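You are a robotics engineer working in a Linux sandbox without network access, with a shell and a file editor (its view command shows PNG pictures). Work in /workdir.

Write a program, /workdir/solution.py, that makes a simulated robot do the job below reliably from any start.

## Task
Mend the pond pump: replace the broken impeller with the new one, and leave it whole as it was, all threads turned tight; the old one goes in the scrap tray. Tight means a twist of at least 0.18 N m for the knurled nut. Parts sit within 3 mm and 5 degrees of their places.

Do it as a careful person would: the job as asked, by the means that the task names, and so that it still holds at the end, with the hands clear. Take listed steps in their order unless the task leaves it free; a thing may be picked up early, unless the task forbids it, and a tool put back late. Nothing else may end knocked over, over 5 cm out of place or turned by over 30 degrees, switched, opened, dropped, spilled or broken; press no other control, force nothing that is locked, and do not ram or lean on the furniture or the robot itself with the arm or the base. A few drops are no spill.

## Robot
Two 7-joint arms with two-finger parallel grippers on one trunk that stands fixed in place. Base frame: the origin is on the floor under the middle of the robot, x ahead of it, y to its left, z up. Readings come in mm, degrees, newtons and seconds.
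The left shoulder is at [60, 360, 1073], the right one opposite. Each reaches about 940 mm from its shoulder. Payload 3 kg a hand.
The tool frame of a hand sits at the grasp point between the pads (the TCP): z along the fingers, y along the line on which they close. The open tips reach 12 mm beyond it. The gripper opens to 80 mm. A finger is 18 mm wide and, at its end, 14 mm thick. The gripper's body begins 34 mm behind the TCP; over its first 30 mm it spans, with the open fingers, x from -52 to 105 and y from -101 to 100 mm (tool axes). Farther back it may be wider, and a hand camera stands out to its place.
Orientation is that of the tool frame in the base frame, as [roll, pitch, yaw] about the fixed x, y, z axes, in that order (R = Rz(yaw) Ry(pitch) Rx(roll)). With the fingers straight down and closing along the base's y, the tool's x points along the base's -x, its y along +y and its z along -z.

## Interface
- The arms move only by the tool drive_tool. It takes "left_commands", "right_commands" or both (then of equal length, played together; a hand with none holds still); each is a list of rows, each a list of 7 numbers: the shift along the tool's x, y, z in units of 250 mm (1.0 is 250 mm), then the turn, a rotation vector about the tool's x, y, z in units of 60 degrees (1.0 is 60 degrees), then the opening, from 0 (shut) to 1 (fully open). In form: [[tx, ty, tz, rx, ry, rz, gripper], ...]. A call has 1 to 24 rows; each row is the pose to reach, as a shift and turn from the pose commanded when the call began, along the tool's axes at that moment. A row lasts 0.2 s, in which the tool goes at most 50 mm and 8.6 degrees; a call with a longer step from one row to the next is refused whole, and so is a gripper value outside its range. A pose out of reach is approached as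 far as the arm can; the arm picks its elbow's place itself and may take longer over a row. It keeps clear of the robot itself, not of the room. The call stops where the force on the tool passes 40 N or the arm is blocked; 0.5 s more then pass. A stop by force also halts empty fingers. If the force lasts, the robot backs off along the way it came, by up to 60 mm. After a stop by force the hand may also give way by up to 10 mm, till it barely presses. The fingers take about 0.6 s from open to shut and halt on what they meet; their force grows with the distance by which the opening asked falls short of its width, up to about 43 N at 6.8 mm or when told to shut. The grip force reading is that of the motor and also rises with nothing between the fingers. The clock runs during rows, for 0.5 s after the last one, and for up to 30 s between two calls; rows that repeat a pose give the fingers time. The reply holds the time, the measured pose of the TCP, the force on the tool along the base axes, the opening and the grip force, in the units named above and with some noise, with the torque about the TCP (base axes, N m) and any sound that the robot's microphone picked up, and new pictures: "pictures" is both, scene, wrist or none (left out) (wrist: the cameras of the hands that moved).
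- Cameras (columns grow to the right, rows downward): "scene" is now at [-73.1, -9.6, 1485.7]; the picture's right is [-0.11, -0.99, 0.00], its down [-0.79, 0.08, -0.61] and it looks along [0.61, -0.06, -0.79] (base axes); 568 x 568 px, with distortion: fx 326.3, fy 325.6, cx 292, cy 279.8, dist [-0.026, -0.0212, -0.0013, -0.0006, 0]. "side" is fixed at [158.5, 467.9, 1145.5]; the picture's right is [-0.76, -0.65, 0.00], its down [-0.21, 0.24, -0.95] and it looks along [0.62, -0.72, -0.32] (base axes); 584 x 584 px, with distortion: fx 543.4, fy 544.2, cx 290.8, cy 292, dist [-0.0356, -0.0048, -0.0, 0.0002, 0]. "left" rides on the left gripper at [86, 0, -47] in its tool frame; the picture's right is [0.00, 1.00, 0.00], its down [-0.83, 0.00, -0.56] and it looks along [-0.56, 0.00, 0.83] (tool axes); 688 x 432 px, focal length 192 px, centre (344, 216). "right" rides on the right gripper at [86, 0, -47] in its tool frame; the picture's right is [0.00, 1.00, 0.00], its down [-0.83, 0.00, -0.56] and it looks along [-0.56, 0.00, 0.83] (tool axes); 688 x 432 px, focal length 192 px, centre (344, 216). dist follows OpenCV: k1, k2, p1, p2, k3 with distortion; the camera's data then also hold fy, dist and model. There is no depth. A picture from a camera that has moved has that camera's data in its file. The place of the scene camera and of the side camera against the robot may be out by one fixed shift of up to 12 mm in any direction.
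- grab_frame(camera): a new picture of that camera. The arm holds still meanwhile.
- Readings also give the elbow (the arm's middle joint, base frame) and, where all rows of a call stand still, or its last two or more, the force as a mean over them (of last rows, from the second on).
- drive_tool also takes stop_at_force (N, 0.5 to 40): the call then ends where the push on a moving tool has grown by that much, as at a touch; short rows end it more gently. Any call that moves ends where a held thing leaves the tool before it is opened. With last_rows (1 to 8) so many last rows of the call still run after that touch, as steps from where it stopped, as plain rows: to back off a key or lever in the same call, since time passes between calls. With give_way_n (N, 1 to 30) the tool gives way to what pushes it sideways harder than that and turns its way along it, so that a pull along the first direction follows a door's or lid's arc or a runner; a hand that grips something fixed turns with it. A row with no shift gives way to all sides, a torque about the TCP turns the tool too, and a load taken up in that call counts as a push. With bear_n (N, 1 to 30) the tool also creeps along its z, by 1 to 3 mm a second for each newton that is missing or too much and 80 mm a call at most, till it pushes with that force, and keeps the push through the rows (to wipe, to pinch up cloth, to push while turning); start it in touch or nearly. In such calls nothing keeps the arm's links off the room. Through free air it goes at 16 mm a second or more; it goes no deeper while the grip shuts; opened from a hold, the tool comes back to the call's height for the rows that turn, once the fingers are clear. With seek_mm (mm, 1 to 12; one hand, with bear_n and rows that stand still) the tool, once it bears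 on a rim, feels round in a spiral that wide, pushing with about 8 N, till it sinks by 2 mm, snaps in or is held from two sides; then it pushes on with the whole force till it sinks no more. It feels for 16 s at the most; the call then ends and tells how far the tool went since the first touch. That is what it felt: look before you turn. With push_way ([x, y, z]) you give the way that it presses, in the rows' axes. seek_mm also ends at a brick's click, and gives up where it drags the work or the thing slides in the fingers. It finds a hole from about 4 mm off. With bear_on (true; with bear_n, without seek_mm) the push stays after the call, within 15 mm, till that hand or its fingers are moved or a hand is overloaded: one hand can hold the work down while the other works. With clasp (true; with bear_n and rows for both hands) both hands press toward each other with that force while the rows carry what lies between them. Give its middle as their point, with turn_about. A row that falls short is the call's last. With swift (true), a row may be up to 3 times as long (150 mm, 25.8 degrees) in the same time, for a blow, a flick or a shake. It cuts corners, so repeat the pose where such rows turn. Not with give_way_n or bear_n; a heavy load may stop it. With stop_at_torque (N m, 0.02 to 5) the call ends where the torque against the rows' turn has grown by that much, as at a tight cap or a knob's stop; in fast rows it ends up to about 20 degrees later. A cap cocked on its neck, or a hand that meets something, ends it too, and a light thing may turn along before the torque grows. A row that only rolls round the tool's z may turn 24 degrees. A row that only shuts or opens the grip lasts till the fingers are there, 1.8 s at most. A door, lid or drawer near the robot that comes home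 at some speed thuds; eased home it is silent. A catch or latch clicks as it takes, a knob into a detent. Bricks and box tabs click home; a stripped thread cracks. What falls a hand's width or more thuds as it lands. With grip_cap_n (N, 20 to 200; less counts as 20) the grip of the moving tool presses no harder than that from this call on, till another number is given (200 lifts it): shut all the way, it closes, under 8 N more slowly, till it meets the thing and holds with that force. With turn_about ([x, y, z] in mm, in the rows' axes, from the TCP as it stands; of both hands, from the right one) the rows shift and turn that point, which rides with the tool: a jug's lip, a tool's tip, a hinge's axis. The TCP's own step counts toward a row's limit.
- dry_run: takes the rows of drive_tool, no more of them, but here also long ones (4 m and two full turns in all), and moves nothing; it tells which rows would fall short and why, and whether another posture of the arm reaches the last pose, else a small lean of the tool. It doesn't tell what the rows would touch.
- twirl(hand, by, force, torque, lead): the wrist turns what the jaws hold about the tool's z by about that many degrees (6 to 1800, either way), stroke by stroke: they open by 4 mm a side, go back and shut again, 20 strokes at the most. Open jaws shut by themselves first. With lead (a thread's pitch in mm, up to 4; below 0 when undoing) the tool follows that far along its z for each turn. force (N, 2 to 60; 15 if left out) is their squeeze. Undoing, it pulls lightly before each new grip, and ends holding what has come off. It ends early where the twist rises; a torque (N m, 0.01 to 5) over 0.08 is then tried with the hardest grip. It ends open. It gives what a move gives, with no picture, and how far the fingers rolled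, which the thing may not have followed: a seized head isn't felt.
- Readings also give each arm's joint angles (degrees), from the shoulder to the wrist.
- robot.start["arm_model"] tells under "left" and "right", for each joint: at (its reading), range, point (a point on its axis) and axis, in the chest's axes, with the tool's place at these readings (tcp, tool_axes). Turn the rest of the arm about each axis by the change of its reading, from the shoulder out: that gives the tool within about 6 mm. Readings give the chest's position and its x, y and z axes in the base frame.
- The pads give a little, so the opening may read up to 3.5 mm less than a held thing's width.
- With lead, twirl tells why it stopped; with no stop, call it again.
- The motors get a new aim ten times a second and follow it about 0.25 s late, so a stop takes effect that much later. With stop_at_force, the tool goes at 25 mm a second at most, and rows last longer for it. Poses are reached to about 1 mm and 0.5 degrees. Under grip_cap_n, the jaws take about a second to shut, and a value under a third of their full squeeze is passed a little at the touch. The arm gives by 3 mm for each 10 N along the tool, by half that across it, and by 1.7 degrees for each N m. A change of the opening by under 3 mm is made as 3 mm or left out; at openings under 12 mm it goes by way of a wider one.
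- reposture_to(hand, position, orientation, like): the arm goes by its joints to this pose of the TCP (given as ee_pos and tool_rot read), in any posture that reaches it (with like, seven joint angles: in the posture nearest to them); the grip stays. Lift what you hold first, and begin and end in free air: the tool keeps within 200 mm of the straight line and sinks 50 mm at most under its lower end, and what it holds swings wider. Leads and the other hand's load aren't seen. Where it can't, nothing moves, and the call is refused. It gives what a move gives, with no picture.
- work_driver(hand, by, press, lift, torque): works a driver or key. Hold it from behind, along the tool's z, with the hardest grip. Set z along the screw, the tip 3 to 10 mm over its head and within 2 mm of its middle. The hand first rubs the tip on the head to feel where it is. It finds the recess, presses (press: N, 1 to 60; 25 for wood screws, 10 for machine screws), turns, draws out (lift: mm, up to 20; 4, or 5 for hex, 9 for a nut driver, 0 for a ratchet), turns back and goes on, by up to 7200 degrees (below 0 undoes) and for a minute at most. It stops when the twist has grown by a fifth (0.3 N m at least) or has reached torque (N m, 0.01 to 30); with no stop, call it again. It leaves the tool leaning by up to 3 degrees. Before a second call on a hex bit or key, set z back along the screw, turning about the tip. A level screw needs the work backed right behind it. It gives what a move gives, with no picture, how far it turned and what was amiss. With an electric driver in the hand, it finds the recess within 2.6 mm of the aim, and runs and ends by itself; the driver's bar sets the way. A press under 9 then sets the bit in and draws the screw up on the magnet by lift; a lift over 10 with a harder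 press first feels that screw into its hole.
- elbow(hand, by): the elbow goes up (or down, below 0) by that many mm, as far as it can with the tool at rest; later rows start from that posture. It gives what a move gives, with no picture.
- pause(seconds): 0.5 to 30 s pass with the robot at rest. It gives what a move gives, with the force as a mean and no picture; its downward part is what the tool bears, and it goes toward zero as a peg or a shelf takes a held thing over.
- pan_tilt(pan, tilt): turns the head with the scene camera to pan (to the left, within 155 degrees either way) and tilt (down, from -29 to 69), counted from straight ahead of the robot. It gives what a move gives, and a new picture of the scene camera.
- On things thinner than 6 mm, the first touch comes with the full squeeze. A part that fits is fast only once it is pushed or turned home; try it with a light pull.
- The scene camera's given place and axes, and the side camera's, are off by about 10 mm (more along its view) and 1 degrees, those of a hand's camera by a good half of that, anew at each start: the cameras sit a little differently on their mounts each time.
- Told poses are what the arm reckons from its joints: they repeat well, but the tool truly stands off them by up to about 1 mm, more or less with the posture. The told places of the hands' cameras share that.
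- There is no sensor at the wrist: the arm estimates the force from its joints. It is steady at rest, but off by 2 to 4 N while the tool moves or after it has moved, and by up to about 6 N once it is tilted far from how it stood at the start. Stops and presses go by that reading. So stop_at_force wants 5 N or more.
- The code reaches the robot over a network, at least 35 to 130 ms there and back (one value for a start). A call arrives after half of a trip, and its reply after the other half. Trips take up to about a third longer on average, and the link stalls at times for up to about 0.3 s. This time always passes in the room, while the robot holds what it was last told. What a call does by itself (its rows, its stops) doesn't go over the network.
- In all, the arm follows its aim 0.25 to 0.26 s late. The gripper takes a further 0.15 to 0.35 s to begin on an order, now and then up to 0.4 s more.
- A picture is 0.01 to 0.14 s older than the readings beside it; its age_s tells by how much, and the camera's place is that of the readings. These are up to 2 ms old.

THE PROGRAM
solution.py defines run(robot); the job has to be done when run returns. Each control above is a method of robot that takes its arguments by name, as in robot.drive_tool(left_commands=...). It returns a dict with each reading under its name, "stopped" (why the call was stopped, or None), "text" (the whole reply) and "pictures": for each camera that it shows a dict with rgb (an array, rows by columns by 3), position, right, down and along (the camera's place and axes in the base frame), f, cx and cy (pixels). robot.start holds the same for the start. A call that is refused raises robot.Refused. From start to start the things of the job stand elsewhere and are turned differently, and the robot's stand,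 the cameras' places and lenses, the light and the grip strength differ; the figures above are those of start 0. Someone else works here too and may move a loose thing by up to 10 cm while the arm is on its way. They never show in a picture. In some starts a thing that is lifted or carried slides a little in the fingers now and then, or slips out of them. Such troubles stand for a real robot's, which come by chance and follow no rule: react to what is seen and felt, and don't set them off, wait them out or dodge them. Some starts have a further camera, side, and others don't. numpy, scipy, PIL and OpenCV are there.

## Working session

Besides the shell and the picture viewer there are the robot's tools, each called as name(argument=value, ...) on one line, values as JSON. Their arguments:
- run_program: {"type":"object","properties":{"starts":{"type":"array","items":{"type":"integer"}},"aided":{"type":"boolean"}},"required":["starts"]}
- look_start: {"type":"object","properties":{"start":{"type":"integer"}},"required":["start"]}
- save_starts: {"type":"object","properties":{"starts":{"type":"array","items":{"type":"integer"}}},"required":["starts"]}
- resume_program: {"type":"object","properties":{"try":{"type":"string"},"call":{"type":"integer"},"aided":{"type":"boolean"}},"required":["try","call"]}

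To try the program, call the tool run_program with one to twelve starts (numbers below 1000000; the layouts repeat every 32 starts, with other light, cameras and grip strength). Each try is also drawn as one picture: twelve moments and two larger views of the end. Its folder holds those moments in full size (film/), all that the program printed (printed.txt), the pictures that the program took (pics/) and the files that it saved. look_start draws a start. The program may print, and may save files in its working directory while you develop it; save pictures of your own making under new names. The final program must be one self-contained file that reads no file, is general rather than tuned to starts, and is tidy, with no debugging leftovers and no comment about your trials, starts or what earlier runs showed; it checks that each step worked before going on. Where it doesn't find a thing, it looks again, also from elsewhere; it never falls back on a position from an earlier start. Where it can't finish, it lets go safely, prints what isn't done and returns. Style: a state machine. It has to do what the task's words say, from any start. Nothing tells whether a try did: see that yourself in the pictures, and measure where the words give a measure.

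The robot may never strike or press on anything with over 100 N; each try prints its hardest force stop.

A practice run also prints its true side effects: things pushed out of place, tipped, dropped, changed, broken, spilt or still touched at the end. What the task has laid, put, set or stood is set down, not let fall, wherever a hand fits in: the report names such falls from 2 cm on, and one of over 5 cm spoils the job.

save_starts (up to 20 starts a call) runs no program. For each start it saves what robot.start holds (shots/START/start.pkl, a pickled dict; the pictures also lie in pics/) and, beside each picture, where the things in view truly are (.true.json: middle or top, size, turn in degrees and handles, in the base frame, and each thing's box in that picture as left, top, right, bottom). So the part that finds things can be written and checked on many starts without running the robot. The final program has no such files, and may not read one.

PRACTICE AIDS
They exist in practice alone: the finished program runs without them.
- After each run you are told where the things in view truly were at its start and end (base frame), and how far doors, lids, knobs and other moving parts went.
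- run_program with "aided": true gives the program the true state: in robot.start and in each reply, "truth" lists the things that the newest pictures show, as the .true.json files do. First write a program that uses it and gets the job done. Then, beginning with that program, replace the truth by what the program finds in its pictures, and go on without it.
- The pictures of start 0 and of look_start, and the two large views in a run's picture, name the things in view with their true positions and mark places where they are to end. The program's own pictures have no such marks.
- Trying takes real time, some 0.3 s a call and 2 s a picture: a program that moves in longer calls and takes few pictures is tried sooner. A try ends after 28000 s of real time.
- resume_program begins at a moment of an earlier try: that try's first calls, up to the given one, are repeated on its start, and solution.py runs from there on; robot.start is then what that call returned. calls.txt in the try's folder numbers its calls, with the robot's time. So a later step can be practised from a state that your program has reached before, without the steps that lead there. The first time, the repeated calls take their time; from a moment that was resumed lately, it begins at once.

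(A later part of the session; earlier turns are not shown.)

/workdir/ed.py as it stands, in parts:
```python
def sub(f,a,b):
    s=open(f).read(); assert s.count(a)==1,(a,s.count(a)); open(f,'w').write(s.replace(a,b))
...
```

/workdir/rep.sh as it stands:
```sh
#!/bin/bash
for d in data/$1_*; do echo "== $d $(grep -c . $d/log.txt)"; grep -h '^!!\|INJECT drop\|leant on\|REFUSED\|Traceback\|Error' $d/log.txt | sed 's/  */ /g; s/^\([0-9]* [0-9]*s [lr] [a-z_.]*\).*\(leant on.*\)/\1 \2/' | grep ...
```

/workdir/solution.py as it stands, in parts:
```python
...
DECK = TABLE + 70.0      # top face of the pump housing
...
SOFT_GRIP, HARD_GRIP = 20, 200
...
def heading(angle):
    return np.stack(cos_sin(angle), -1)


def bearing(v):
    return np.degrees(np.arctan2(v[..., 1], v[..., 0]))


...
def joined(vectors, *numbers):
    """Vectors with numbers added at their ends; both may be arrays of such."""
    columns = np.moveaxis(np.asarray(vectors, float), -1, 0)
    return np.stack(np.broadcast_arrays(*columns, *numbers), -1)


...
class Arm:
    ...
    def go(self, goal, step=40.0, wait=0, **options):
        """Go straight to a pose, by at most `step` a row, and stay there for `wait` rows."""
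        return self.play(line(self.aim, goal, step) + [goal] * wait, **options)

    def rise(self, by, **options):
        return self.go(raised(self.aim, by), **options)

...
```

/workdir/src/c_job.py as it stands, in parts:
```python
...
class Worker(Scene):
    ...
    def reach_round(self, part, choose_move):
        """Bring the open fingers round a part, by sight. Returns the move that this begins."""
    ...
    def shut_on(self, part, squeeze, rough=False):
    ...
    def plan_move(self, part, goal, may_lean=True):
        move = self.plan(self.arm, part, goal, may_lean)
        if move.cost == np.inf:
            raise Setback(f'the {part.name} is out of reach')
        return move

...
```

```bash
cd /workdir && sed -n 480,960p src/c_job.py
```

```text
            part.where, part.spot = 'pump', None
            part.stance = raised(seat, np.clip(stance[2] - seat[2], 0, THREAD))
        elif part is self.old and norm(part.xy - self.tray) < 55 and part.floor < TABLE + 10:
            part.where, part.spot = 'tray', None
        elif abs(part.floor - TABLE) < 2.5:
            part.stance[2] += TABLE - part.floor

    # ---- handling

    def check_hold(self):
        part, arm = self.held, self.arm
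        if part and (arm.gap < 0.45 * part.shape.width or 'left the' in (arm.reply['stopped'] or '')):
            self.held, part.where, part.stance = None, 'lost', joined(arm.pose[:2], TABLE, 0, 0)
            raise Setback(f'the {part.name} slipped out of the fingers')

    def reach_round(self, part, choose_move):
        """Bring the open fingers round a part, by sight. Returns the move that this begins."""
        arm, move = self.arm, choose_move()
        for _ in range(5):
            arm.opening = move.opening
            self.sight(part, self.look(drawn_back(move.grip, 45)))
            move = choose_move()
            if norm(drawn_back(move.grip, 45) - arm.aim) < 9 and move.opening == arm.opening:
                break
        else:
            raise Setback(f'the {part.name} does not keep still')
        arm.go(drawn_back(move.grip, 32), step=8, wait=1)
        if arm.creep(move.grip) and norm(arm.pose - move.grip) > 3:
            self.bad_poses.append(move.grip)
            raise Setback(f'the hand met something beside the {part.name}')
        return move

    def shut_on(self, part, squeeze, rough=False):
        arm, width = self.arm, part.shape.width
        arm.jaws(0.0, squeeze)
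        empty = arm.gap < 0.45 * width
        if empty or not rough and abs(arm.gap - width) > 3:
            self.bad_poses.append(arm.aim)
            if empty or part.where == 'table':
                part.where = 'lost'
            raise Setback(f'the fingers missed the {part.name}')

    def plan_move(self, part, goal, may_lean=True):
        move = self.plan(self.arm, part, goal, may_lean)
        if move.cost == np.inf:
            raise Setback(f'the {part.name} is out of reach')
        return move

    def lift(self, part, move):
        """Take up the gripped part, making sure that the pump does not come along."""
        arm, seated = self.arm, part.where == 'pump'
        self.held_foot = arm.axes.inv().apply(part.stance[:3] - arm.pose[:3]) * (1, move.rough, 1)
        self.held, self.move, part.where = part, move, 'hand'
        if seated:
            first = min(part.shape.lead_in, 20)
            arm.rise(first, step=8, wait=1)
            self.check_hold()
            if arm.push < -12:
                arm.rise(-first, step=4)
                self.let_go('pump', part.stance)
                raise Setback(f'the {part.name} sticks')
            arm.rise(part.shape.lead_in - first, step=14)
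            self.check_hold()

    def pick(self, part, goal, may_lean=True):
        """Take a part in a grip that suits its goal. Returns the move."""
        move = self.reach_round(part, lambda: self.plan_move(part, goal, may_lean))
        gently = move.rough or part.shape is NUT and not part.stance[4]
        self.shut_on(part, SOFT_GRIP if gently else HARD_GRIP, move.rough)
        self.lift(part, move)
        return move

    def bring_over(self, move, height):
        """Carry the held part to over its goal. Returns the TCP's height for leaving it there."""
        place = move.stance[:3] - tool_axes(move.leave).apply(self.held_foot)
        self.travel(raised(joined(place, *move.leave[3:]), height))
        return place[2]

    def let_go(self, where, stance):
        arm, part = self.arm, self.held
        self.held, part.where, part.stance, part.spot = None, where, stance, None
        arm.jaws(self.move.opening)
        arm.go(drawn_back(arm.aim, 32), step=12)

    def put(self, move):
        """Set the held part down on the table or in the tray."""
        over = self.arm.feel_down(self.bring_over(move, 12), 3)
        self.check_hold()
        if not -5 < over < 11:
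            self.bumps.append((*move.stance[:2], 15, CLUTTER))
            raise Setback(f'the place for the {self.held.name} is not level')
        self.let_go('lost' if move.stance[4] else 'table', move.stance)

    def set_aside(self, part, away=None):
        """Bring a part to a free place in the fitter's reach, as upright as one move can make it.

        If no hand can get at it, its nearest neighbour is moved away instead.
        """
        choices = [(self.plan(arm, part, goal).cost + 20 * (arm is not self.fitter) + 6 * rank, arm, goal)
                   for arm in self.arms for rank, goal in zip(range(10), self.free_spots(part, arm, away=away))]
        cost, arm, goal = min(choices, key=lambda choice: choice[0], default=(np.inf, None, None))
        if cost == np.inf:
            gaps = {p: norm(p.xy - part.xy) - p.shape.radius
                    for p in self.parts if p.where == 'table' and p is not part}
            if away is not None or min(gaps.values(), default=np.inf) > 120:
                part.where = 'lost'
                raise Setback(f'the {part.name} is out of reach')
            self.set_aside(min(gaps, key=gaps.get), away=part.xy)
            return
        part.spot = goal[:2]
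        self.use(arm)
        self.put(self.pick(part, goal))
        part.where = 'lost'
        if not self.examine(part, part.stance):
            self.locate(part)

    def install(self, part):
        """Bring a part from the table into its seat, feeling for the seat if it catches."""
        may_lean = part is self.cage
        for bearable in range(100, 700, 100):
            if not part.stance[4] and self.plan(self.fitter, part, self.seat_of(part), may_lean).cost < bearable:
                break
            self.set_aside(part)
        else:
            raise Setback(f'the {part.name} cannot be set upright within reach')
        self.measure_pump()
        arm, rest = self.arm, THREAD if part.shape is NUT else 0
        move = self.pick(part, raised(self.seat_of(part), rest), may_lean)
        z = self.bring_over(move, part.shape.lead_in - rest + 12)
        error = (arm.pose - arm.aim) * (1, 1, 0, 0, 0)
        arm.go(raised(arm.aim - 0.4 * error, -8), step=4)
        caught = min((part.shape.lead_in - rest) / 2, 10)
        if arm.feel_down(z, caught) > caught:
            self.check_hold()
            arm.play([arm.aim] * 3, bear_n=6, seek_mm=4)
            arm.take_stock()
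            if arm.feel_down(z, caught) > caught and not arm.rise(12, step=4, stop_at_force=10):
                raise Setback(f'the {part.name} does not go into its seat')
        self.check_hold()
        if arm.pose[2] < z - 4:
            raise Setback(f'the {part.name} missed its seat')
        self.let_go('pump', move.stance)

    def feel_top(self, part):
        """Feel with shut fingers how far a fitted part stands proud of its seat."""
        arm = self.arm
        if norm(arm.aim[:2] - part.xy) > 30 or arm.aim[2] > part.stance[2] + part.shape.grip + 40:
            self.travel(drawn_back(self.plan_move(part, part.stance).grip, 32))
        z = part.shape.seat + part.shape.height + tip_depth(arm.aim[4])
        arm.jaws(0.0)
        arm.go(joined(part.xy, z + 12, *arm.aim[3:]))
        return arm.feel_down(z, 1.5)

    def check_seat(self, part):
        proud = self.feel_top(part)
        self.arm.rise(15)
        if abs(proud) > 2.5:
            part.where, part.stance = 'table', raised(self.seat_of(part), proud)
            raise Setback(f'the {part.name} is not down in its seat')
        part.stance = self.seat_of(part)

    def drag_pump(self, xy, turn):
        """Slide the closed pump by the cover's tube, taking part of its weight."""
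        arm, cover = self.arm, self.cover
        spin = np.clip(turn - self.stud_turn, -15, 15)
        self.reach_round(cover, lambda: self.plan_move(cover, joined(xy, DECK, self.stud_turn + spin, 0)))
        self.shut_on(cover, HARD_GRIP)
        arm.rise(7, step=4)
        arm.go(arm.aim + joined(xy - self.pump, 0, spin, 0), step=6, wait=2)
        arm.rise(-7, step=3, wait=1)
        arm.jaws(COVER.opening)
        arm.go(drawn_back(arm.aim, 40), step=12)
        self.move_pump(xy)
        self.look_at_pump()
        if norm(self.pump - xy) > 12:
            raise Setback('the pump did not follow the hand')

    def stroke(self, nut, start, end, squeeze):
        """Take a new grip on a nut at one yaw, and turn it to another along its thread."""
        arm = self.arm
        if arm.opening == 0:
            arm.jaws(NUT.opening)
        arm.go(joined(arm.aim[:3], start, 0))
        self.shut_on(nut, squeeze)
        rise = max((end - start) / 360, NUT.seat - nut.stance[2])
        stopped = arm.go(arm.aim + (0, 0, rise, end - start, 0))
        if stopped:
            raise Setback('the fingers lost their hold on a nut')
        nut.stance[2] += rise

    def reach_round_nut(self, nut, yaw):
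        self.reach_round(nut, lambda: Move(0, self.arm, joined(nut.xy, nut.stance[2] + NUT.grip, yaw, 0), NUT.opening))

    def unscrew(self, nut, last_yaw):
        """Turn a nut off its thread, and end holding it at the given yaw."""
        arm = self.arm
        low, high = arm.yaw_range(nut.xy)
        self.reach_round_nut(nut, low)
        for _ in range(20):
            if nut.stance[2] + (last_yaw - low) / 360 < NUT.seat + THREAD + 0.2:
                self.stroke(nut, low, high, HARD_GRIP)
                continue
            self.stroke(nut, low, last_yaw, SOFT_GRIP)
            z = arm.pose[2]
            arm.rise(3.5, wait=1)
            if arm.pose[2] > z + 2:
                nut.stance[2] += arm.pose[2] - z
                return
            arm.rise(-4.5)
            nut.stance[2] -= 1
        raise Setback('a nut does not come off')

    def final_twist(self, nut, yaw):
        """Turn a nut on in small steps with the hardest grip. Returns the twist that it stood, in N m."""
        def twist_after_step():
            arm.go(arm.aim - (0, 0, 0, 5, 0))
            return arm.twist

        arm = self.arm
        arm.jaws(NUT.opening)
        arm.go(joined(arm.aim[:3], yaw, 0))
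        idle = np.mean([twist_after_step() for _ in range(6)])
        self.shut_on(nut, HARD_GRIP)
        twists = []
        while len(twists) < 14 and (len(twists) < 3 or min(twists[-3:]) < 0.3):
            twists.append(twist_after_step() - idle)
        return np.mean(sorted(twists)[-3:])

    def screw_down(self, nut):
        arm = self.arm
        low, high = arm.yaw_range(nut.xy)
        self.reach_round_nut(nut, high)
        while nut.stance[2] > NUT.seat + 0.05:
            self.stroke(nut, high, max(low, high - 360 * (nut.stance[2] - NUT.seat)), SOFT_GRIP)
        for _ in range(4):
            tight = self.final_twist(nut, low + 200) > 0.23
            if tight:
                break
            self.stroke(nut, high, low, SOFT_GRIP)
        arm.jaws(NUT.opening)
        arm.rise(24, step=12)
        proud = self.feel_top(nut)
        arm.rise(15)
        if not tight or abs(proud) > 1.7:
            nut.stance[2] = NUT.seat + max(proud, 0)
            nut.where = 'table' if proud > THREAD - 1.5 else 'pump'
            raise Setback('a nut is not tight yet')

    def free_hand(self):
        """Set down what is held, open the fingers and draw them back."""
        arm, part = self.arm, self.held
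        if part:
            move = self.plan_leave(part, replace(self.move, cost=0), self.free_spot(part, arm))
            if move.cost == np.inf:
                raise Setback(f'the {part.name} cannot be set down')
            self.put(move)
        elif arm and arm.aim[2] < TABLE + 170:
            arm.jaws(max(arm.opening, min(arm.gap + 8, 80.0)))
            arm.go(drawn_back(arm.aim, 35), step=15)


# ---------------------------------------------------------------- the job

class State(Enum):
    SURVEY = 'find the pump, the new impeller and the tray'
    CAGE_OFF = 'take the cage off'
    PUMP_NEAR = 'draw the pump within reach'
    NUTS_OFF = 'undo the nuts'
    COVER_OFF = 'take the cover off'
    OLD_OUT = 'put the broken impeller in the tray'
    NEW_IN = 'seat the new impeller'
    COVER_ON = 'seat the cover'
    NUTS_ON = 'turn the nuts tight'
    PUMP_BACK = 'slide the pump back to its place'
    CAGE_ON = 'press the cage on'
    DONE = 'nothing'


class Job(Worker):
    """The state machine. Each state has the method of its name, which returns the next state."""

    TRIES = 8

    def __init__(self, robot):
        super().__init__(robot)
        self.tight = []

    def run(self):
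        state, setbacks = State.SURVEY, 0
        while state is not State.DONE and setbacks < self.TRIES:
            try:
                if setbacks:
                    self.free_hand()
                if state is not State.SURVEY:
                    self.tidy_up()
                state, setbacks = getattr(self, state.name.lower())(), 0
            except (Setback, self.robot.Refused) as setback:
                setbacks += 1
                print(f'Trying to {state.value}: {setback}.')
        self.withdraw()
        undone = list(State)[list(State).index(state):-1]
        print('Not done: ' + '; '.join(s.value for s in undone) if undone else 'The pump is mended.')

    def tidy_up(self):
        """Find what has gone astray, and clear away what lies against the pump or in its path."""
        for part in self.parts:
            if part.where == 'lost':
                self.locate(part)
            if part.where == 'table' and self.in_the_way(part):
                self.set_aside(part)

    def withdraw(self):
        try:
            if self.held:
                self.arm.feel_down(TABLE + self.held.shape.grip, 3)
                self.let_go('lost', self.held.stance)
            elif self.arm and self.arm.opening == 0 and self.arm.gap > 5:
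                self.free_hand()
            self.rest()
        except (Setback, self.robot.Refused) as setback:
            print(f'Withdrawing: {setback}.')

    def survey(self):
        self.rest()
        views = {}
        for arm in sorted(self.arms, key=lambda arm: -arm.sign * arm.aim[1]):
            arm.unwind(arm.ahead(383, 7, TABLE + 370, lean=-18))
            arm.play([arm.aim] * 2, picture=True)
            views[arm] = View(arm.reply['pictures'][arm.side], arm.mount)
        self.find_pump(views)
        self.calibrate(doubt=20)
        self.home = self.bench = self.pump
        view = views[self.fitter]
        view.remount(self.fitter.mount)
        self.table = TableMap(view, self.pump)
        views = [view, *views.values(), *self.look_round(self.pump, TABLE + 300)]
        self.tray = next((xy for xy in map(self.table.find_tray, views) if xy is not None), None)
        if self.tray is None:
            raise Setback('the tray is not to be seen')
        self.new.where = 'lost'
        found = best_first(entry for view in views[1:] for entry in NEW_LOOK.find(
            view, self.pump, 600, [TABLE], NEW_LOOK.rests, partial(self.odds, self.new)))
        self.new.moved_to(found[0][1] if found else self.cage.stance)
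        self.locate(self.new)
        self.plan_places(self.arms)
        return State.CAGE_OFF

    def find_pump(self, views):
        """Look more closely at what seemed to be the cage from afar, till it is found."""
        found = [entry for view in views.values() for entry in CAGE_LOOK.find_roughly(view, (0, 0), 1050, CAGE.seat)]
        for _, stance in best_first(found):
            self.rest()
            self.move_pump(stance[:2])
            self.fitter = max(self.arms, key=lambda arm: arm.slack(stance))
            for arm in self.arms:
                if arm is not self.fitter:
                    arm.unwind(arm.resting)
            self.use(self.fitter)
            closer = CAGE_LOOK.find_roughly(self.look_round(self.pump, TABLE + 270)[0], self.pump, 200, CAGE.seat)
            if closer and closer[0][0] > 0.6:
                self.move_pump(closer[0][1][:2])
                return
        raise Setback('the pump is not to be seen')

    def cage_off(self):
        if self.cage.where == 'pump':
            self.use(self.fitter)
            self.put(self.pick(self.cage, self.free_spot(self.cage)))
        return State.PUMP_NEAR

    def pump_near(self):
        self.look_at_pump()
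        if self.home_turn is None:
            self.home_turn = self.stud_turn
        if min(self.fitter.slack(raised(nut.stance, NUT.grip)) for nut in self.nuts) < 10:
            self.drag_pump(self.bench, self.stud_turn)
        return State.NUTS_OFF

    def nuts_off(self):
        for nut in self.nuts:
            if nut.where == 'pump':
                self.look_at_pump()
                move = self.plan_move(nut, self.free_spot(nut), may_lean=False)
                self.unscrew(nut, move.grip[3])
                self.lift(nut, move)
                self.put(move)
                return State.NUTS_OFF
        return State.COVER_OFF

    def cover_off(self):
        if self.cover.where == 'pump':
            self.use(self.fitter)
            self.put(self.pick(self.cover, self.free_spot(self.cover), may_lean=False))
        return State.OLD_OUT

    def old_out(self):
        def in_tray():
            return joined(self.tray, TABLE + 4, 0, 0)

        old, seated = self.old, self.old.where == 'pump'
        if old.where == 'tray':
            return State.NEW_IN
        move = min((self.plan(arm, old, in_tray(), not seated) for arm in ([self.fitter] if seated else self.arms)),
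                   key=lambda move: move.cost)
        if move.arm:
            self.use(move.arm)
            self.look_at_tray()
            self.put(self.pick(old, in_tray(), not seated))
            self.look_at_tray()
            if norm(old.xy - self.tray) < 35:
                old.where = 'tray'
        elif seated or self.plan(self.fitter, old, joined(old.xy, old.floor, 0, 0)).arm:
            self.use(self.fitter)
            carrier = max(self.arms, key=lambda arm: arm.slack(in_tray()))
            self.put(self.pick(old, self.free_spot(old, carrier, self.tray), not seated))
            if not any(self.plan(arm, old, in_tray()).arm for arm in self.arms):
                raise Setback('the tray is out of reach')
        else:
            self.set_aside(old)
        return State.OLD_OUT

    def new_in(self):
        if self.new.where != 'pump':
            self.install(self.new)
        self.check_seat(self.new)
        return State.COVER_ON

    def cover_on(self):
        if self.cover.where != 'pump':
            self.install(self.cover)
        self.check_seat(self.cover)
        return State.NUTS_ON

    def nuts_on(self):
        for nut in self.nuts:
            if nut not in self.tight:
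                if nut.where != 'pump':
                    self.install(nut)
                self.screw_down(nut)
                self.tight.append(nut)
                return State.NUTS_ON
        return State.PUMP_BACK

    def pump_back(self):
        self.look_at_pump()
        for _ in range(4):
            if norm(self.pump - self.home) > 12 or abs(self.stud_turn - self.home_turn) > 14:
                self.drag_pump(self.home, self.home_turn)
        return State.CAGE_ON

    def cage_on(self):
        if self.cage.where != 'pump':
            self.install(self.cage)
        arm, snapped = self.arm, False
        proud = self.feel_top(self.cage)
        touch = arm.aim
        for depth in (8, 3, 3, 3, 3) if 0 < proud < 8 else ():
            arm.rise(-depth, step=2, wait=2)
            snapped = arm.heard('snap')
            if snapped or arm.push > 31:
                break
        arm.go(raised(touch, 12), step=8)
        proud = self.feel_top(self.cage)
        arm.rise(15)
        if abs(proud) > (3 if snapped else 1.2):
            self.cage.where = 'table'
            raise Setback('the cage did not snap on')
        return State.DONE


def run(robot):
    Job(robot).run()
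```

```bash
cd /workdir && ls runs/023_start1014; tail -5 runs/023_start1014/printed.txt | cut -c1-300; for d in data/023_*; do echo "$d: $(grep '= look_at_pump' $d/log.txt | sed -n '1p;$p' | tr '\n' ' ') drags: $(grep -c 'drag_pump.shut_on' $d/log.txt)"; done; cat src/d_dev.py; cat src/e_inject.py
```

```text
calls.txt
film
film.png
log.txt
printed.txt
solution.py
Trying to turn the nuts tight: the knurled nut slipped out of the fingers.
The pump is mended.
data/023_start1000:      = look_at_pump  [736.2 -71.5] -58.6      = look_at_pump  [733.  -73.4] -58.0  drags: 2
data/023_start1001:      = look_at_pump  [768.2 129.2] 22.0      = look_at_pump  [766.3 129.8] 23.6  drags: 2
data/023_start1004:      = look_at_pump  [739.5 -92.3] 15.8      = look_at_pump  [737.8 -93. ] 17.0  drags: 2
data/023_start1007:      = look_at_pump  [675.8 147. ] 41.0      = look_at_pump  [675.7 146.5] 41.0  drags: 0
data/023_start1009:      = look_at_pump  [788.3  87.4] 36.2      = look_at_pump  [786.8  88.4] 37.6  drags: 2
data/023_start1011:      = look_at_pump  [770.7  46.7] -19.6      = look_at_pump  [770.2  47.2] -19.8  drags: 2
data/023_start1014:      = look_at_pump  [801.6 -50.1] -3.8      = look_at_pump  [797.2 -52.4] 2.2  drags: 2
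data/023_start1017:      = look_at_pump  [723.1 340.1] 46.6      = look_at_pump  [723.2 340.8] 46.4  drags: 0
data/023_start1019:      = look_at_pump  [702.9 -25.8] 52.8      = look_at_pump  [701.3 -26.2] 53.8  drags: 0
data/023_start1022:      = look_at_pump  [665.4 331.8] -57.2      = look_at_pump  [664.3 332.4] -57.8  drags: 0
data/023_start1024:      = look_at_pump  [677.3 -83.2] -3.2      = look_at_pump  [676.1 -83.7] -3.8  drags: 0
data/023_start1025:      = look_at_pump  [645.1 140.1] 34.4      = look_at_pump  [646.2 140.5] 33.6  drags: 0


# ================= development harness
import pickle, sys, traceback, time
np.set_printoptions(precision=1, suppress=True, linewidth=220)
LOG = open('log.txt', 'w')
def log(*a): print(*a, file=LOG, flush=True)
_print = print
def print(*a, **k):
    _print(*a, **k)
    if 'file' not in k: _print('!!', *a, file=LOG, flush=True)
class D: n = 0; seen = {}; truth = []; known = {}; calls = 0; job = None; cpu = time.process_time(); target = None
def _stack():
    names = []; f = sys._getframe(2)
    while f and f.f_code.co_name != 'run':
        if f.f_code.co_name not in ('play', 'go', 'call', '_call', 'wrapper', '<listcomp>', '<lambda>'): names.append(f.f_code.co_name)
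        f = f.f_back
    return names[::-1]
def _state(j):
    idx = lambda x, l: None if x is None else l.index(x)
    return dict(parts=[{k: v for k, v in vars(q).items() if k not in ('shape', 'figure')} for q in j.parts],
                arms=[{k: v for k, v in vars(a).items() if k not in ('robot', 'reply')} for a in j.arms],
                job={k: v for k, v in vars(j).items() if k in ('tray', 'pump', 'home', 'bench', 'stud_turn', 'home_turn', 'bumps', 'held_foot')},
                fitter=idx(j.fitter, j.arms), arm=idx(j.arm, j.arms), held=idx(j.held, j.parts), tight=[idx(n, j.parts) for n in j.tight])
_call0 = Arm.call
def _call(s, control, **k):
    D.calls += 1; cpu = time.process_time() - D.cpu
    try: out = _call0(s, control, **k)
    except Exception as e:
        log(D.calls, 'REFUSED', control, str(e)[:300], '.'.join(_stack()), k if control != 'drive_tool' else ''); raise
    r = s.reply; st = _stack()
    ex = [x[:130] for x in r['text'].split('\n') if not x.startswith(('left_', 'right_', 'time_s', 'chest', 'head pan', 'pictures')) and 'joints allow' not in x]
    if control == 'reposture_to': ex.append(f"q {s.reading('joint angles')}")
    if s.side == 'right' and s.reading('elbow')[1] < -400: ex.append(f"elbow {s.reading('elbow')}")
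    if cpu > 2: ex.append(f'cpu {cpu:.1f}')
    log(D.calls, f"{r['time_s']:.0f}s", s.side[0], '.'.join(st), s.pose, 'F', s.reading('contact_force'), 'T', s.reading('wrist_torque')[2], 'g', s.gap, *ex)
    if s.side in (r.get('pictures') or {}):
        p = dict(r['pictures'][s.side]); p['png'] = cv2.imencode('.png', np.asarray(p.pop('rgb'))[..., ::-1])[1].tobytes()
        p.update(cam=s.side, tag='.'.join(st), truth=r.get('truth'), mount=s.mount, call=D.calls, read={k: v for k, v in r.items() if k not in ('pictures', 'truth', 'arm_model')},
                 state=_state(D.job), target=D.target)
        D.n += 1; pickle.dump(p, open(f'v{D.n:03d}.pkl', 'wb'))
        D.truth = t = r.get('truth') or []
        new = [f"{x['name']} {[int(v) for v in x['centre']]} y{x['yaw']:.0f} t{x.get('tilt')}" for x in t if 'centre' in x and D.seen.get(str(x['centre']) + x['name']) != (x['yaw'], x.get('tilt'))]
        log('     pic', D.n, '; '.join(new))
        for x in t:
            if 'centre' in x: D.seen[str(x['centre']) + x['name']] = (x['yaw'], x.get('tilt'))
            D.known[x['name']] = x
    D.cpu = time.process_time()
    return out
Arm.call = _call
def _trace(cls, name, show=lambda s, a, out: out):
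    f = getattr(cls, name)
    def wrapper(s, *a, **k):
        if a and isinstance(a[0], Part): D.target = D.job.parts.index(a[0])
        out = f(s, *a, **k); v = show(s, a, out)
        log('     =', name, getattr(a[0], 'name', '') if a else '', v if not isinstance(v, float) else round(v, 2)); return out
    setattr(cls, name, wrapper)
for _n in ('feel_top', 'free_spot', 'final_twist'): _trace(Job, _n)
for _n in ('sight', 'locate'): _trace(Job, _n, lambda s, a, o: f'{a[0].where} {a[0].stance}')
_trace(Job, 'examine', lambda s, a, o: f'{o} {a[0].where} {a[0].stance}')
_trace(Job, 'plan_move', lambda s, a, o: f'cost {o.cost:.0f} grip {o.grip} leave {o.leave} stance {o.stance}')
_trace(Job, 'look_at_pump', lambda s, a, o: f'{s.pump} {s.stud_turn:.1f}')
_trace(Job, 'look_at_tray', lambda s, a, o: f'{s.tray}')
_trace(Job, 'plan_places', lambda s, a, o: f'bench {s.bench} tray {s.tray}')
_trace(Job, 'calibrate', lambda s, a, o: f'{np.round(s.arm.mount, 2).tolist()} {s.pump}')
for _n in ('find', 'hunt'): _trace(Figure, _n, lambda s, a, o: s.tint + ' ' + ' '.join(f'{c:.2f}{t}' for c, t in o[:3]))
def _checkpoint(name):
    f = getattr(Job, name)
    def wrapper(s):
        log('=====', name, 'after call', D.calls)
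        if s.table is not None and not hasattr(D, 'table'): D.table = 1; pickle.dump(vars(s.table), open('table.pkl', 'wb'))
        pickle.dump(_state(s), open(f's{D.calls:04d}_{name}.pkl', 'wb'))
        return f(s)
    setattr(Job, name, wrapper)
for _s in list(State)[:-1]: _checkpoint(_s.name.lower())
def run(robot):
    D.job = Job(robot)
    try: D.job.run()
    except Exception: print(traceback.format_exc())


# ================= development only: let parts fall on purpose, to test the recovery
class I: rng = None; plan = {}; armed = None; count = {}
_lift0, _play0 = Job.lift, Arm.play
def _lift(s, part, move):
    if I.rng is None:
        I.rng = np.random.default_rng(int(np.asarray(s.robot.start['pictures']['scene']['rgb']).sum()))
        keys = [(k, w) for k in range(7) for w in ('pump', 'table') if (k, w) != (6, 'pump')]
        p = np.array([WEIGHTS[k] for k, w in keys], float)
        I.plan = {keys[i] for i in I.rng.choice(len(keys), DROPS, replace=False, p=p / p.sum())}
        log('INJECT plan', I.plan)
    key = (s.parts.index(part), part.where); start = s.arm.aim.copy(); I.armed = None
    _lift0(s, part, move)
    if key in I.plan:
        I.plan.remove(key); I.armed = (start, I.rng.uniform(50, 140))
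def _play(s, path, picture=False, **options):
    if I.armed and D.job.held and not options:
        far = [k for k, p in enumerate(path) if norm(p[:3] - I.armed[0][:3]) > I.armed[1]]
        if far:
            I.armed = None; k = far[0]
            if k > 0: _play0(s, path[:k])
            s.opening = s.gap + 10
            _play0(s, [(s.aim + path[k]) / 2, path[k], path[k], path[k], path[k]])
            log('INJECT drop', D.job.held.name, s.pose)
            s.opening = 0.0
            s.reply = dict(s.reply, stopped='the held thing left the tool'); s.take_stock()
            return s.reply['stopped']
    return _play0(s, path, picture, **options)
Job.lift, Arm.play = _lift, _play
WEIGHTS, DROPS = (0.7, 0.7, 1, 1, 1, 2, 4), 3
```

```bash
cd /workdir && grep -n 'drag_pump\|= look_at_pump' data/023_start1014/log.txt | sed 's/  */ /g' | cut -c1-200
```

```text
105: = look_at_pump [801.6 -50.1] -3.8
107:41 125s r pump_near.drag_pump.reach_round.look.travel [796.3 -52.5 879.6 26.1 -8. ] F [ 0.1 -1.6 1.2] T -0.08 g 44.0
112:42 126s r pump_near.drag_pump.reach_round [798.4 -51.7 866.2 26.1 -8. ] F [-0.9 -1. 2. ] T -0.09 g 44.0
113:43 128s r pump_near.drag_pump.reach_round.creep [802.5 -49.5 834.8 26.1 -8. ] F [ 0.6 -2.8 1.7] T -0.02 g 44.0
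114:44 130s r pump_near.drag_pump.shut_on.jaws [802.3 -49.2 834.6 26. -8. ] F [-0.4 -1.4 0.6] T -0.18 g 29.1
115:45 131s r pump_near.drag_pump.rise [802.2 -49.2 834.6 26. -8. ] F [ 4.7 0.4 -9.8] T 0.0 g 29.1
116:46 135s r pump_near.drag_pump [719. -84.9 834.8 26.1 -7.8] F [ -2.1 0.2 -12.6] T -0.14 g 28.3
117:47 136s r pump_near.drag_pump.rise [720.1 -83.2 834.8 25.9 -8.1] F [ 0.6 -2.1 -3.4] T -0.02 g 28.3
118:48 138s r pump_near.drag_pump.jaws [720.8 -82.5 835.4 25.9 -8.3] F [-0.7 0.4 -0.2] T -0.04 g 44.5
119:49 139s r pump_near.drag_pump [714.2 -86.3 873.9 25.9 -8.2] F [-0.1 0.2 -0.8] T 0.01 g 44.5
120:50 141s r pump_near.drag_pump.look_at_pump.look_round.look.travel [719. -83.9 885.3 22.6 -0.1] F [ 0.2 -0.1 0.7] T -0.07 g 80.1
123: = look_at_pump [720.2 -83.3] 1.8
128: = look_at_pump [720.1 -83.4] 2.0
181: = look_at_pump [720.6 -82.6] 1.8
234: = look_at_pump [720.8 -82.8] 1.6
364: = look_at_pump [720.2 -83.2] 1.8
393: = look_at_pump [720.2 -83.1] 1.6
421: = look_at_pump [720.5 -83.7] 2.2
511: = look_at_pump [720.8 -83.5] 1.8
593: = look_at_pump [720.8 -83.7] 2.0
634: = look_at_pump [720.8 -83.6] 1.8
721: = look_at_pump [721.1 -83.7] 1.4
723:487 1035s r pump_back.drag_pump.reach_round.look.travel [715.4 -86.9 878.6 31.3 -8.1] F [ 0.1 -0.4 0.9] T -0.01 g 43.7
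728:488 1036s r pump_back.drag_pump.reach_round [718.3 -84.8 865.2 31.3 -8.1] F [-1.1 0. -0.1] T 0.03 g 43.7
729:489 1038s r pump_back.drag_pump.reach_round.creep [722.3 -82.8 834.1 31.3 -8.1] F [-0.3 -1.2 2.6] T 0.08 g 43.7
730:490 1040s r pump_back.drag_pump.shut_on.jaws [722.3 -82.8 834. 31.1 -8.1] F [-0.3 -0.9 2.4] T -0.13 g 29.1
731:491 1041s r pump_back.drag_pump.rise [722. -82.8 834. 31.3 -8. ] F [ 4.1 1.1 -9.5] T 0.1 g 29.1
732:492 1045s r pump_back.drag_pump [798.9 -51.1 834.5 26.4 -7.7] F [ -4.2 -3.8 -10. ] T 0.14 g 28.3
733:493 1047s r pump_back.drag_pump.rise [799.7 -50.8 834.2 26.4 -7.8] F [-7.4 -3.7 2.1] T 0.08 g 28.3
734:494 1048s r pump_back.drag_pump.jaws [800.8 -50.7 833.4 26.4 -7.9] F [-2.4 0. -0.5] T 0.04 g 44.5
735:495 1050s r pump_back.drag_pump [795.8 -52.4 874. 26.4 -8. ] F [1.3 0.5 0.7] T -0.05 g 44.5
736:496 1051s r pump_back.drag_pump.look_at_pump.look_round.look.travel [784.4 -56.4 884.9 22.8 0. ] F [-0.2 -0.3 -0.5] T 0.0 g 80.1
739: = look_at_pump [798.1 -52.3] 1.4
748: = look_at_pump [797.2 -52.4] 2.2
```

```bash
cd /workdir && sed -n 96,140p src/b_vision.py; cat ed.py; cat ff.sh; cat src/[a-c]_*.py | awk 'length > 120' | wc -l; cat src/[a-c]_*.py | wc
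```

```text
        self.rests = rests                      # tilts at which it can lie on a level top
        points = []                             # radius, bearing, height, darker inside, flank
        for ring in rings:
            angles = np.linspace(ring.skip, 360 - ring.skip, 2 * ring.samples + 1)[1::2]
            points += [(ring.radius, angle, ring.height, ring.darker, 0) for angle in angles]
        for radius, bottom, top, samples in drums:
            for height in np.linspace(bottom, top, samples + 2)[1:-1]:
                points += [(radius, 0, height, 0, flank) for flank in (-1, 1)]
        for flank in np.linspace(-0.6, 0.6, ribs):   # the last drum may be ribbed
            points.append((drums[-1][0], 0, np.mean(drums[-1][1:3]), 0, flank))
        self.radius, self.angle, self.height, self.darker, self.flank = np.array(points, float).T
        self.rib = self.flank % 1 != 0

    def middle(self, stance):
        return stance[..., :3] + self.anchor * axis_of(stance)

    def about(self, middle, turn, tilt):
        """Its stance with its middle at a point."""
        return drawn_back(joined(middle, turn, tilt), -self.anchor)

    def rest_height(self, tilt):
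        cos, sin = cos_sin(tilt)
        return np.max([radius * abs(sin) - z * cos for radius, *ends, _ in self.drums for z in ends], 0)

    def outline(self, view, stance):
        """Pixels on its edges, their outward normals, and which of them are in sight."""
        foot, axis = stance[..., None, :3], axis_of(stance)[..., None, :]
        eye_up = ((view.place - foot) * axis).sum(-1)
        front = view.place - foot - eye_up[..., None] * axis
        eye_out = norm(front) + 1e-6
        front = front / eye_out[..., None]
        side = np.cross(axis, front)
        angle = np.radians(self.angle) + self.flank * np.arccos(np.minimum(self.radius / eye_out, 1))
        cos, sin = np.cos(angle), np.sin(angle)
        outward = cos[..., None] * front + sin[..., None] * side
        points = foot + self.radius[:, None] * outward + self.height[:, None] * axis
        pixels = view.pixel(points)
        along = view.pixel(points + np.where(self.flank[:, None], axis, np.cross(axis, outward))) - pixels
        normals = along[..., ::-1] * (1, -1) / (norm(along)[..., None] + 1e-9)
        normals *= np.sign(((view.pixel(points + outward) - pixels) * normals).sum(-1, keepdims=True))

        seen = (pixels > 2).all(-1) & (pixels < (2 * view.centre[0] - 2, view.last_row)).all(-1)
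        seen &= (self.flank == 0) | (eye_out > self.radius + 1.3 * abs(eye_up) * self.rib)
        x, y = self.radius * cos, self.radius * sin
        nearest = (self.radius ** 2 - x * eye_out) / ((eye_out - x) ** 2 + y ** 2 + 1e-9)
def sub(f,a,b):
    s=open(f).read(); assert s.count(a)==1,(a,s.count(a)); open(f,'w').write(s.replace(a,b))
def between(f,a,b,new):
    s=open(f).read(); assert s.count(a)==1,(a,s.count(a)); i=s.index(a); j=s.index(b,i+len(a)); open(f,'w').write(s[:i]+new+s[j:])
#!/bin/bash
a=$1; b=$2; m=$(( (a+b)/2 ))
OMP_NUM_THREADS=1 python3 fake.py "range($a,$m)" ${3:-0.2} > /tmp/f1.txt 2>&1 &
sleep 1; OMP_NUM_THREADS=1 python3 fake.py "range($m,$b)" ${3:-0.2} > /tmp/f2.txt 2>&1; wait
cat /tmp/f1.txt /tmp/f2.txt | awk '/^[0-9]+ OK/{h=$0; n++; next} /^[0-9]+ FAIL/{h=""} {if(h!=""){print h; h=""} print} END{print n" OK"}'
0
   1630    9176   77629
```

```bash
cd /workdir && cp -r src src_v4 && python3 - <<'E'
from ed import *
sub('src/c_job.py', """        spin = np.clip(turn - self.stud_turn, -15, 15)
        self.reach_round(cover, lambda: self.plan_move(cover, joined(xy, DECK, self.stud_turn + spin, 0)))
        self.shut_on(cover, HARD_GRIP)
        arm.rise(7, step=4)
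        arm.go(arm.aim + joined(xy - self.pump, 0, spin, 0), step=6, wait=2)
""", """        spin = np.clip(turn - self.stud_turn, -15, 15)
        self.reach_round(cover, lambda: self.plan_move(cover, joined(xy, DECK, self.stud_turn + spin, 0)))
        self.shut_on(cover, HARD_GRIP)
        arm.rise(7, step=4)
        give = 2 * heading(bearing(xy - self.pump))   # of the arm, under the drag
        arm.go(arm.aim + joined(xy - self.pump + give, 0, spin, 0), step=6, wait=2)
""")
E
cat src/[a-e]_*.py > solution.py && python3 -c "import ast;ast.parse(open('solution.py').read())" && ./rep.sh 021 | head -80
```

```text
== data/021_start66 913
  1 !! Trying to take the cover off: the place for the pump cover is not level.
  1 INJECT drop broken impeller [747.3 161.9 900.3 -48.6 -0.1]
  1 INJECT drop knurled nut [695.8 316.1 798.8 -70.1 -0.2]
  1 INJECT drop knurled nut [668.8 107.3 849.1 -10.5 -0. ]
  1 !! The pump is mended.
== data/021_start72 854
  1 INJECT drop knurled nut [ 719.4 -219.2 823. -17.2 0. ]
  1 INJECT drop pump cover [ 656.6 -204.9 844.3 31.3 -0.2]
  1 !! The pump is mended.
== data/021_start74 944
  1 INJECT drop knurled nut [657.7 194.2 816.9 -8.2 0. ]
  1 INJECT drop broken impeller [ 710.9 -183.9 845.8 6.9 -0.1]
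  1 INJECT drop new impeller [ 718.8 203.5 846.2 -135.1 0.1]
  1 !! Trying to turn the nuts tight: the knurled nut is not where it was.
  6 !! Trying to turn the nuts tight: the knurled nut is out of reach.
  1 !! Not done: turn the nuts tight; slide the pump back to its place; press the cage on
== data/021_start75 899
  1 INJECT drop knurled nut [728.4 299.2 822.8 -66.2 -0.3]
  1 INJECT drop broken impeller [726. 160.2 900.7 -66.6 0.1]
  1 INJECT drop knurled nut [629.3 195.5 855.5 -47.8 -0.1]
  1 !! The pump is mended.
== data/021_start76 812
  1 INJECT drop knurled nut [642. 52.7 771.8 -29.3 0.2]
  1 INJECT drop broken impeller [723.4 -98.9 900.7 -14.4 0.1]
  1 INJECT drop new impeller [580.2 -74.9 868. 165.2 0.1]
  1 !! The pump is mended.
== data/021_start78 842
  1 INJECT drop knurled nut [737.9 156.6 865.3 -17. -0.1]
  1 INJECT drop broken impeller [ 811.8 -135.5 846.6 9.4 -12. ]
  1 INJECT drop new impeller [ 750.7 261.1 846.6 -135.1 0.1]
  1 !! The pump is mended.
== data/021_start81 971
  1 INJECT drop broken impeller [ 636.8 28.4 876.4 -113.4 0.1]
  1 INJECT drop knurled nut [ 731.7 282.8 794.1 -139.5 -0. ]
  1 INJECT drop strainer cage [ 808.4 354.7 854. -120.1 0. ]
  1 !! The pump is mended.
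== data/021_start82 843
  1 INJECT drop broken impeller [ 748.9 -204.4 846.1 9.4 -0.1]
  1 INJECT drop new impeller [ 711.4 127.1 883.4 -134.9 -0.1]
  1 INJECT drop knurled nut [705.3 136.1 848.4 2.1 0. ]
  7 !! Trying to turn the nuts tight: the knurled nut is out of reach.
  1 !! Not done: turn the nuts tight; slide the pump back to its place; press the cage on
== data/021_start83 943
  1 INJECT drop knurled nut [654.2 -53.7 823.1 8.9 0.2]
  1 INJECT drop broken impeller [708.6 48.6 901.9 -51.2 -0.3]
  1 INJECT drop broken impeller [ 679.2 -70.1 869.3 -150.3 -0.1]
  1 !! Trying to turn the nuts tight: the knurled nut is not where it was.
  1 !! The pump is mended.
== data/021_start84 1552
  1 INJECT drop knurled nut [626.7 17.8 839.1 7.4 -0. ]
  1 !! Trying to put the broken impeller in the tray: the broken impeller is not where it was.
  1 INJECT drop broken impeller [ 777.5 -145.1 796.1 78.3 -12.2]
  1 !! Trying to put the broken impeller in the tray: the tray is not to be seen.
  5 !! Trying to put the broken impeller in the tray: the broken impeller is not to be found.
  1 !! Not done: put the broken impeller in the tray; seat the new impeller; seat the cover; turn the nuts tight; slide the pump back to its place; press the cage on
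243 583s r old_out.put.let_go.jaws._play STOP 1 40
== data/021_start86 866
  1 INJECT drop strainer cage [ 794.3 -144.6 925.6 15.2 -8.2]
  1 INJECT drop new impeller [783.4 133.7 815.5 -15. -28.1]
  1 INJECT drop knurled nut [ 723.2 -286.9 798.7 -12.9 -0.1]
  1 !! The pump is mended.
== data/021_start91 854
  1 INJECT drop strainer cage [ 702.6 -141.8 923.7 -15.1 0. ]
  1 INJECT drop knurled nut [ 708.2 -140.9 831.8 75.7 -0.4]
  1 INJECT drop pump cover [ 673.5 -106.4 865.1 23.2 -0.1]
  1 !! The pump is mended.
```

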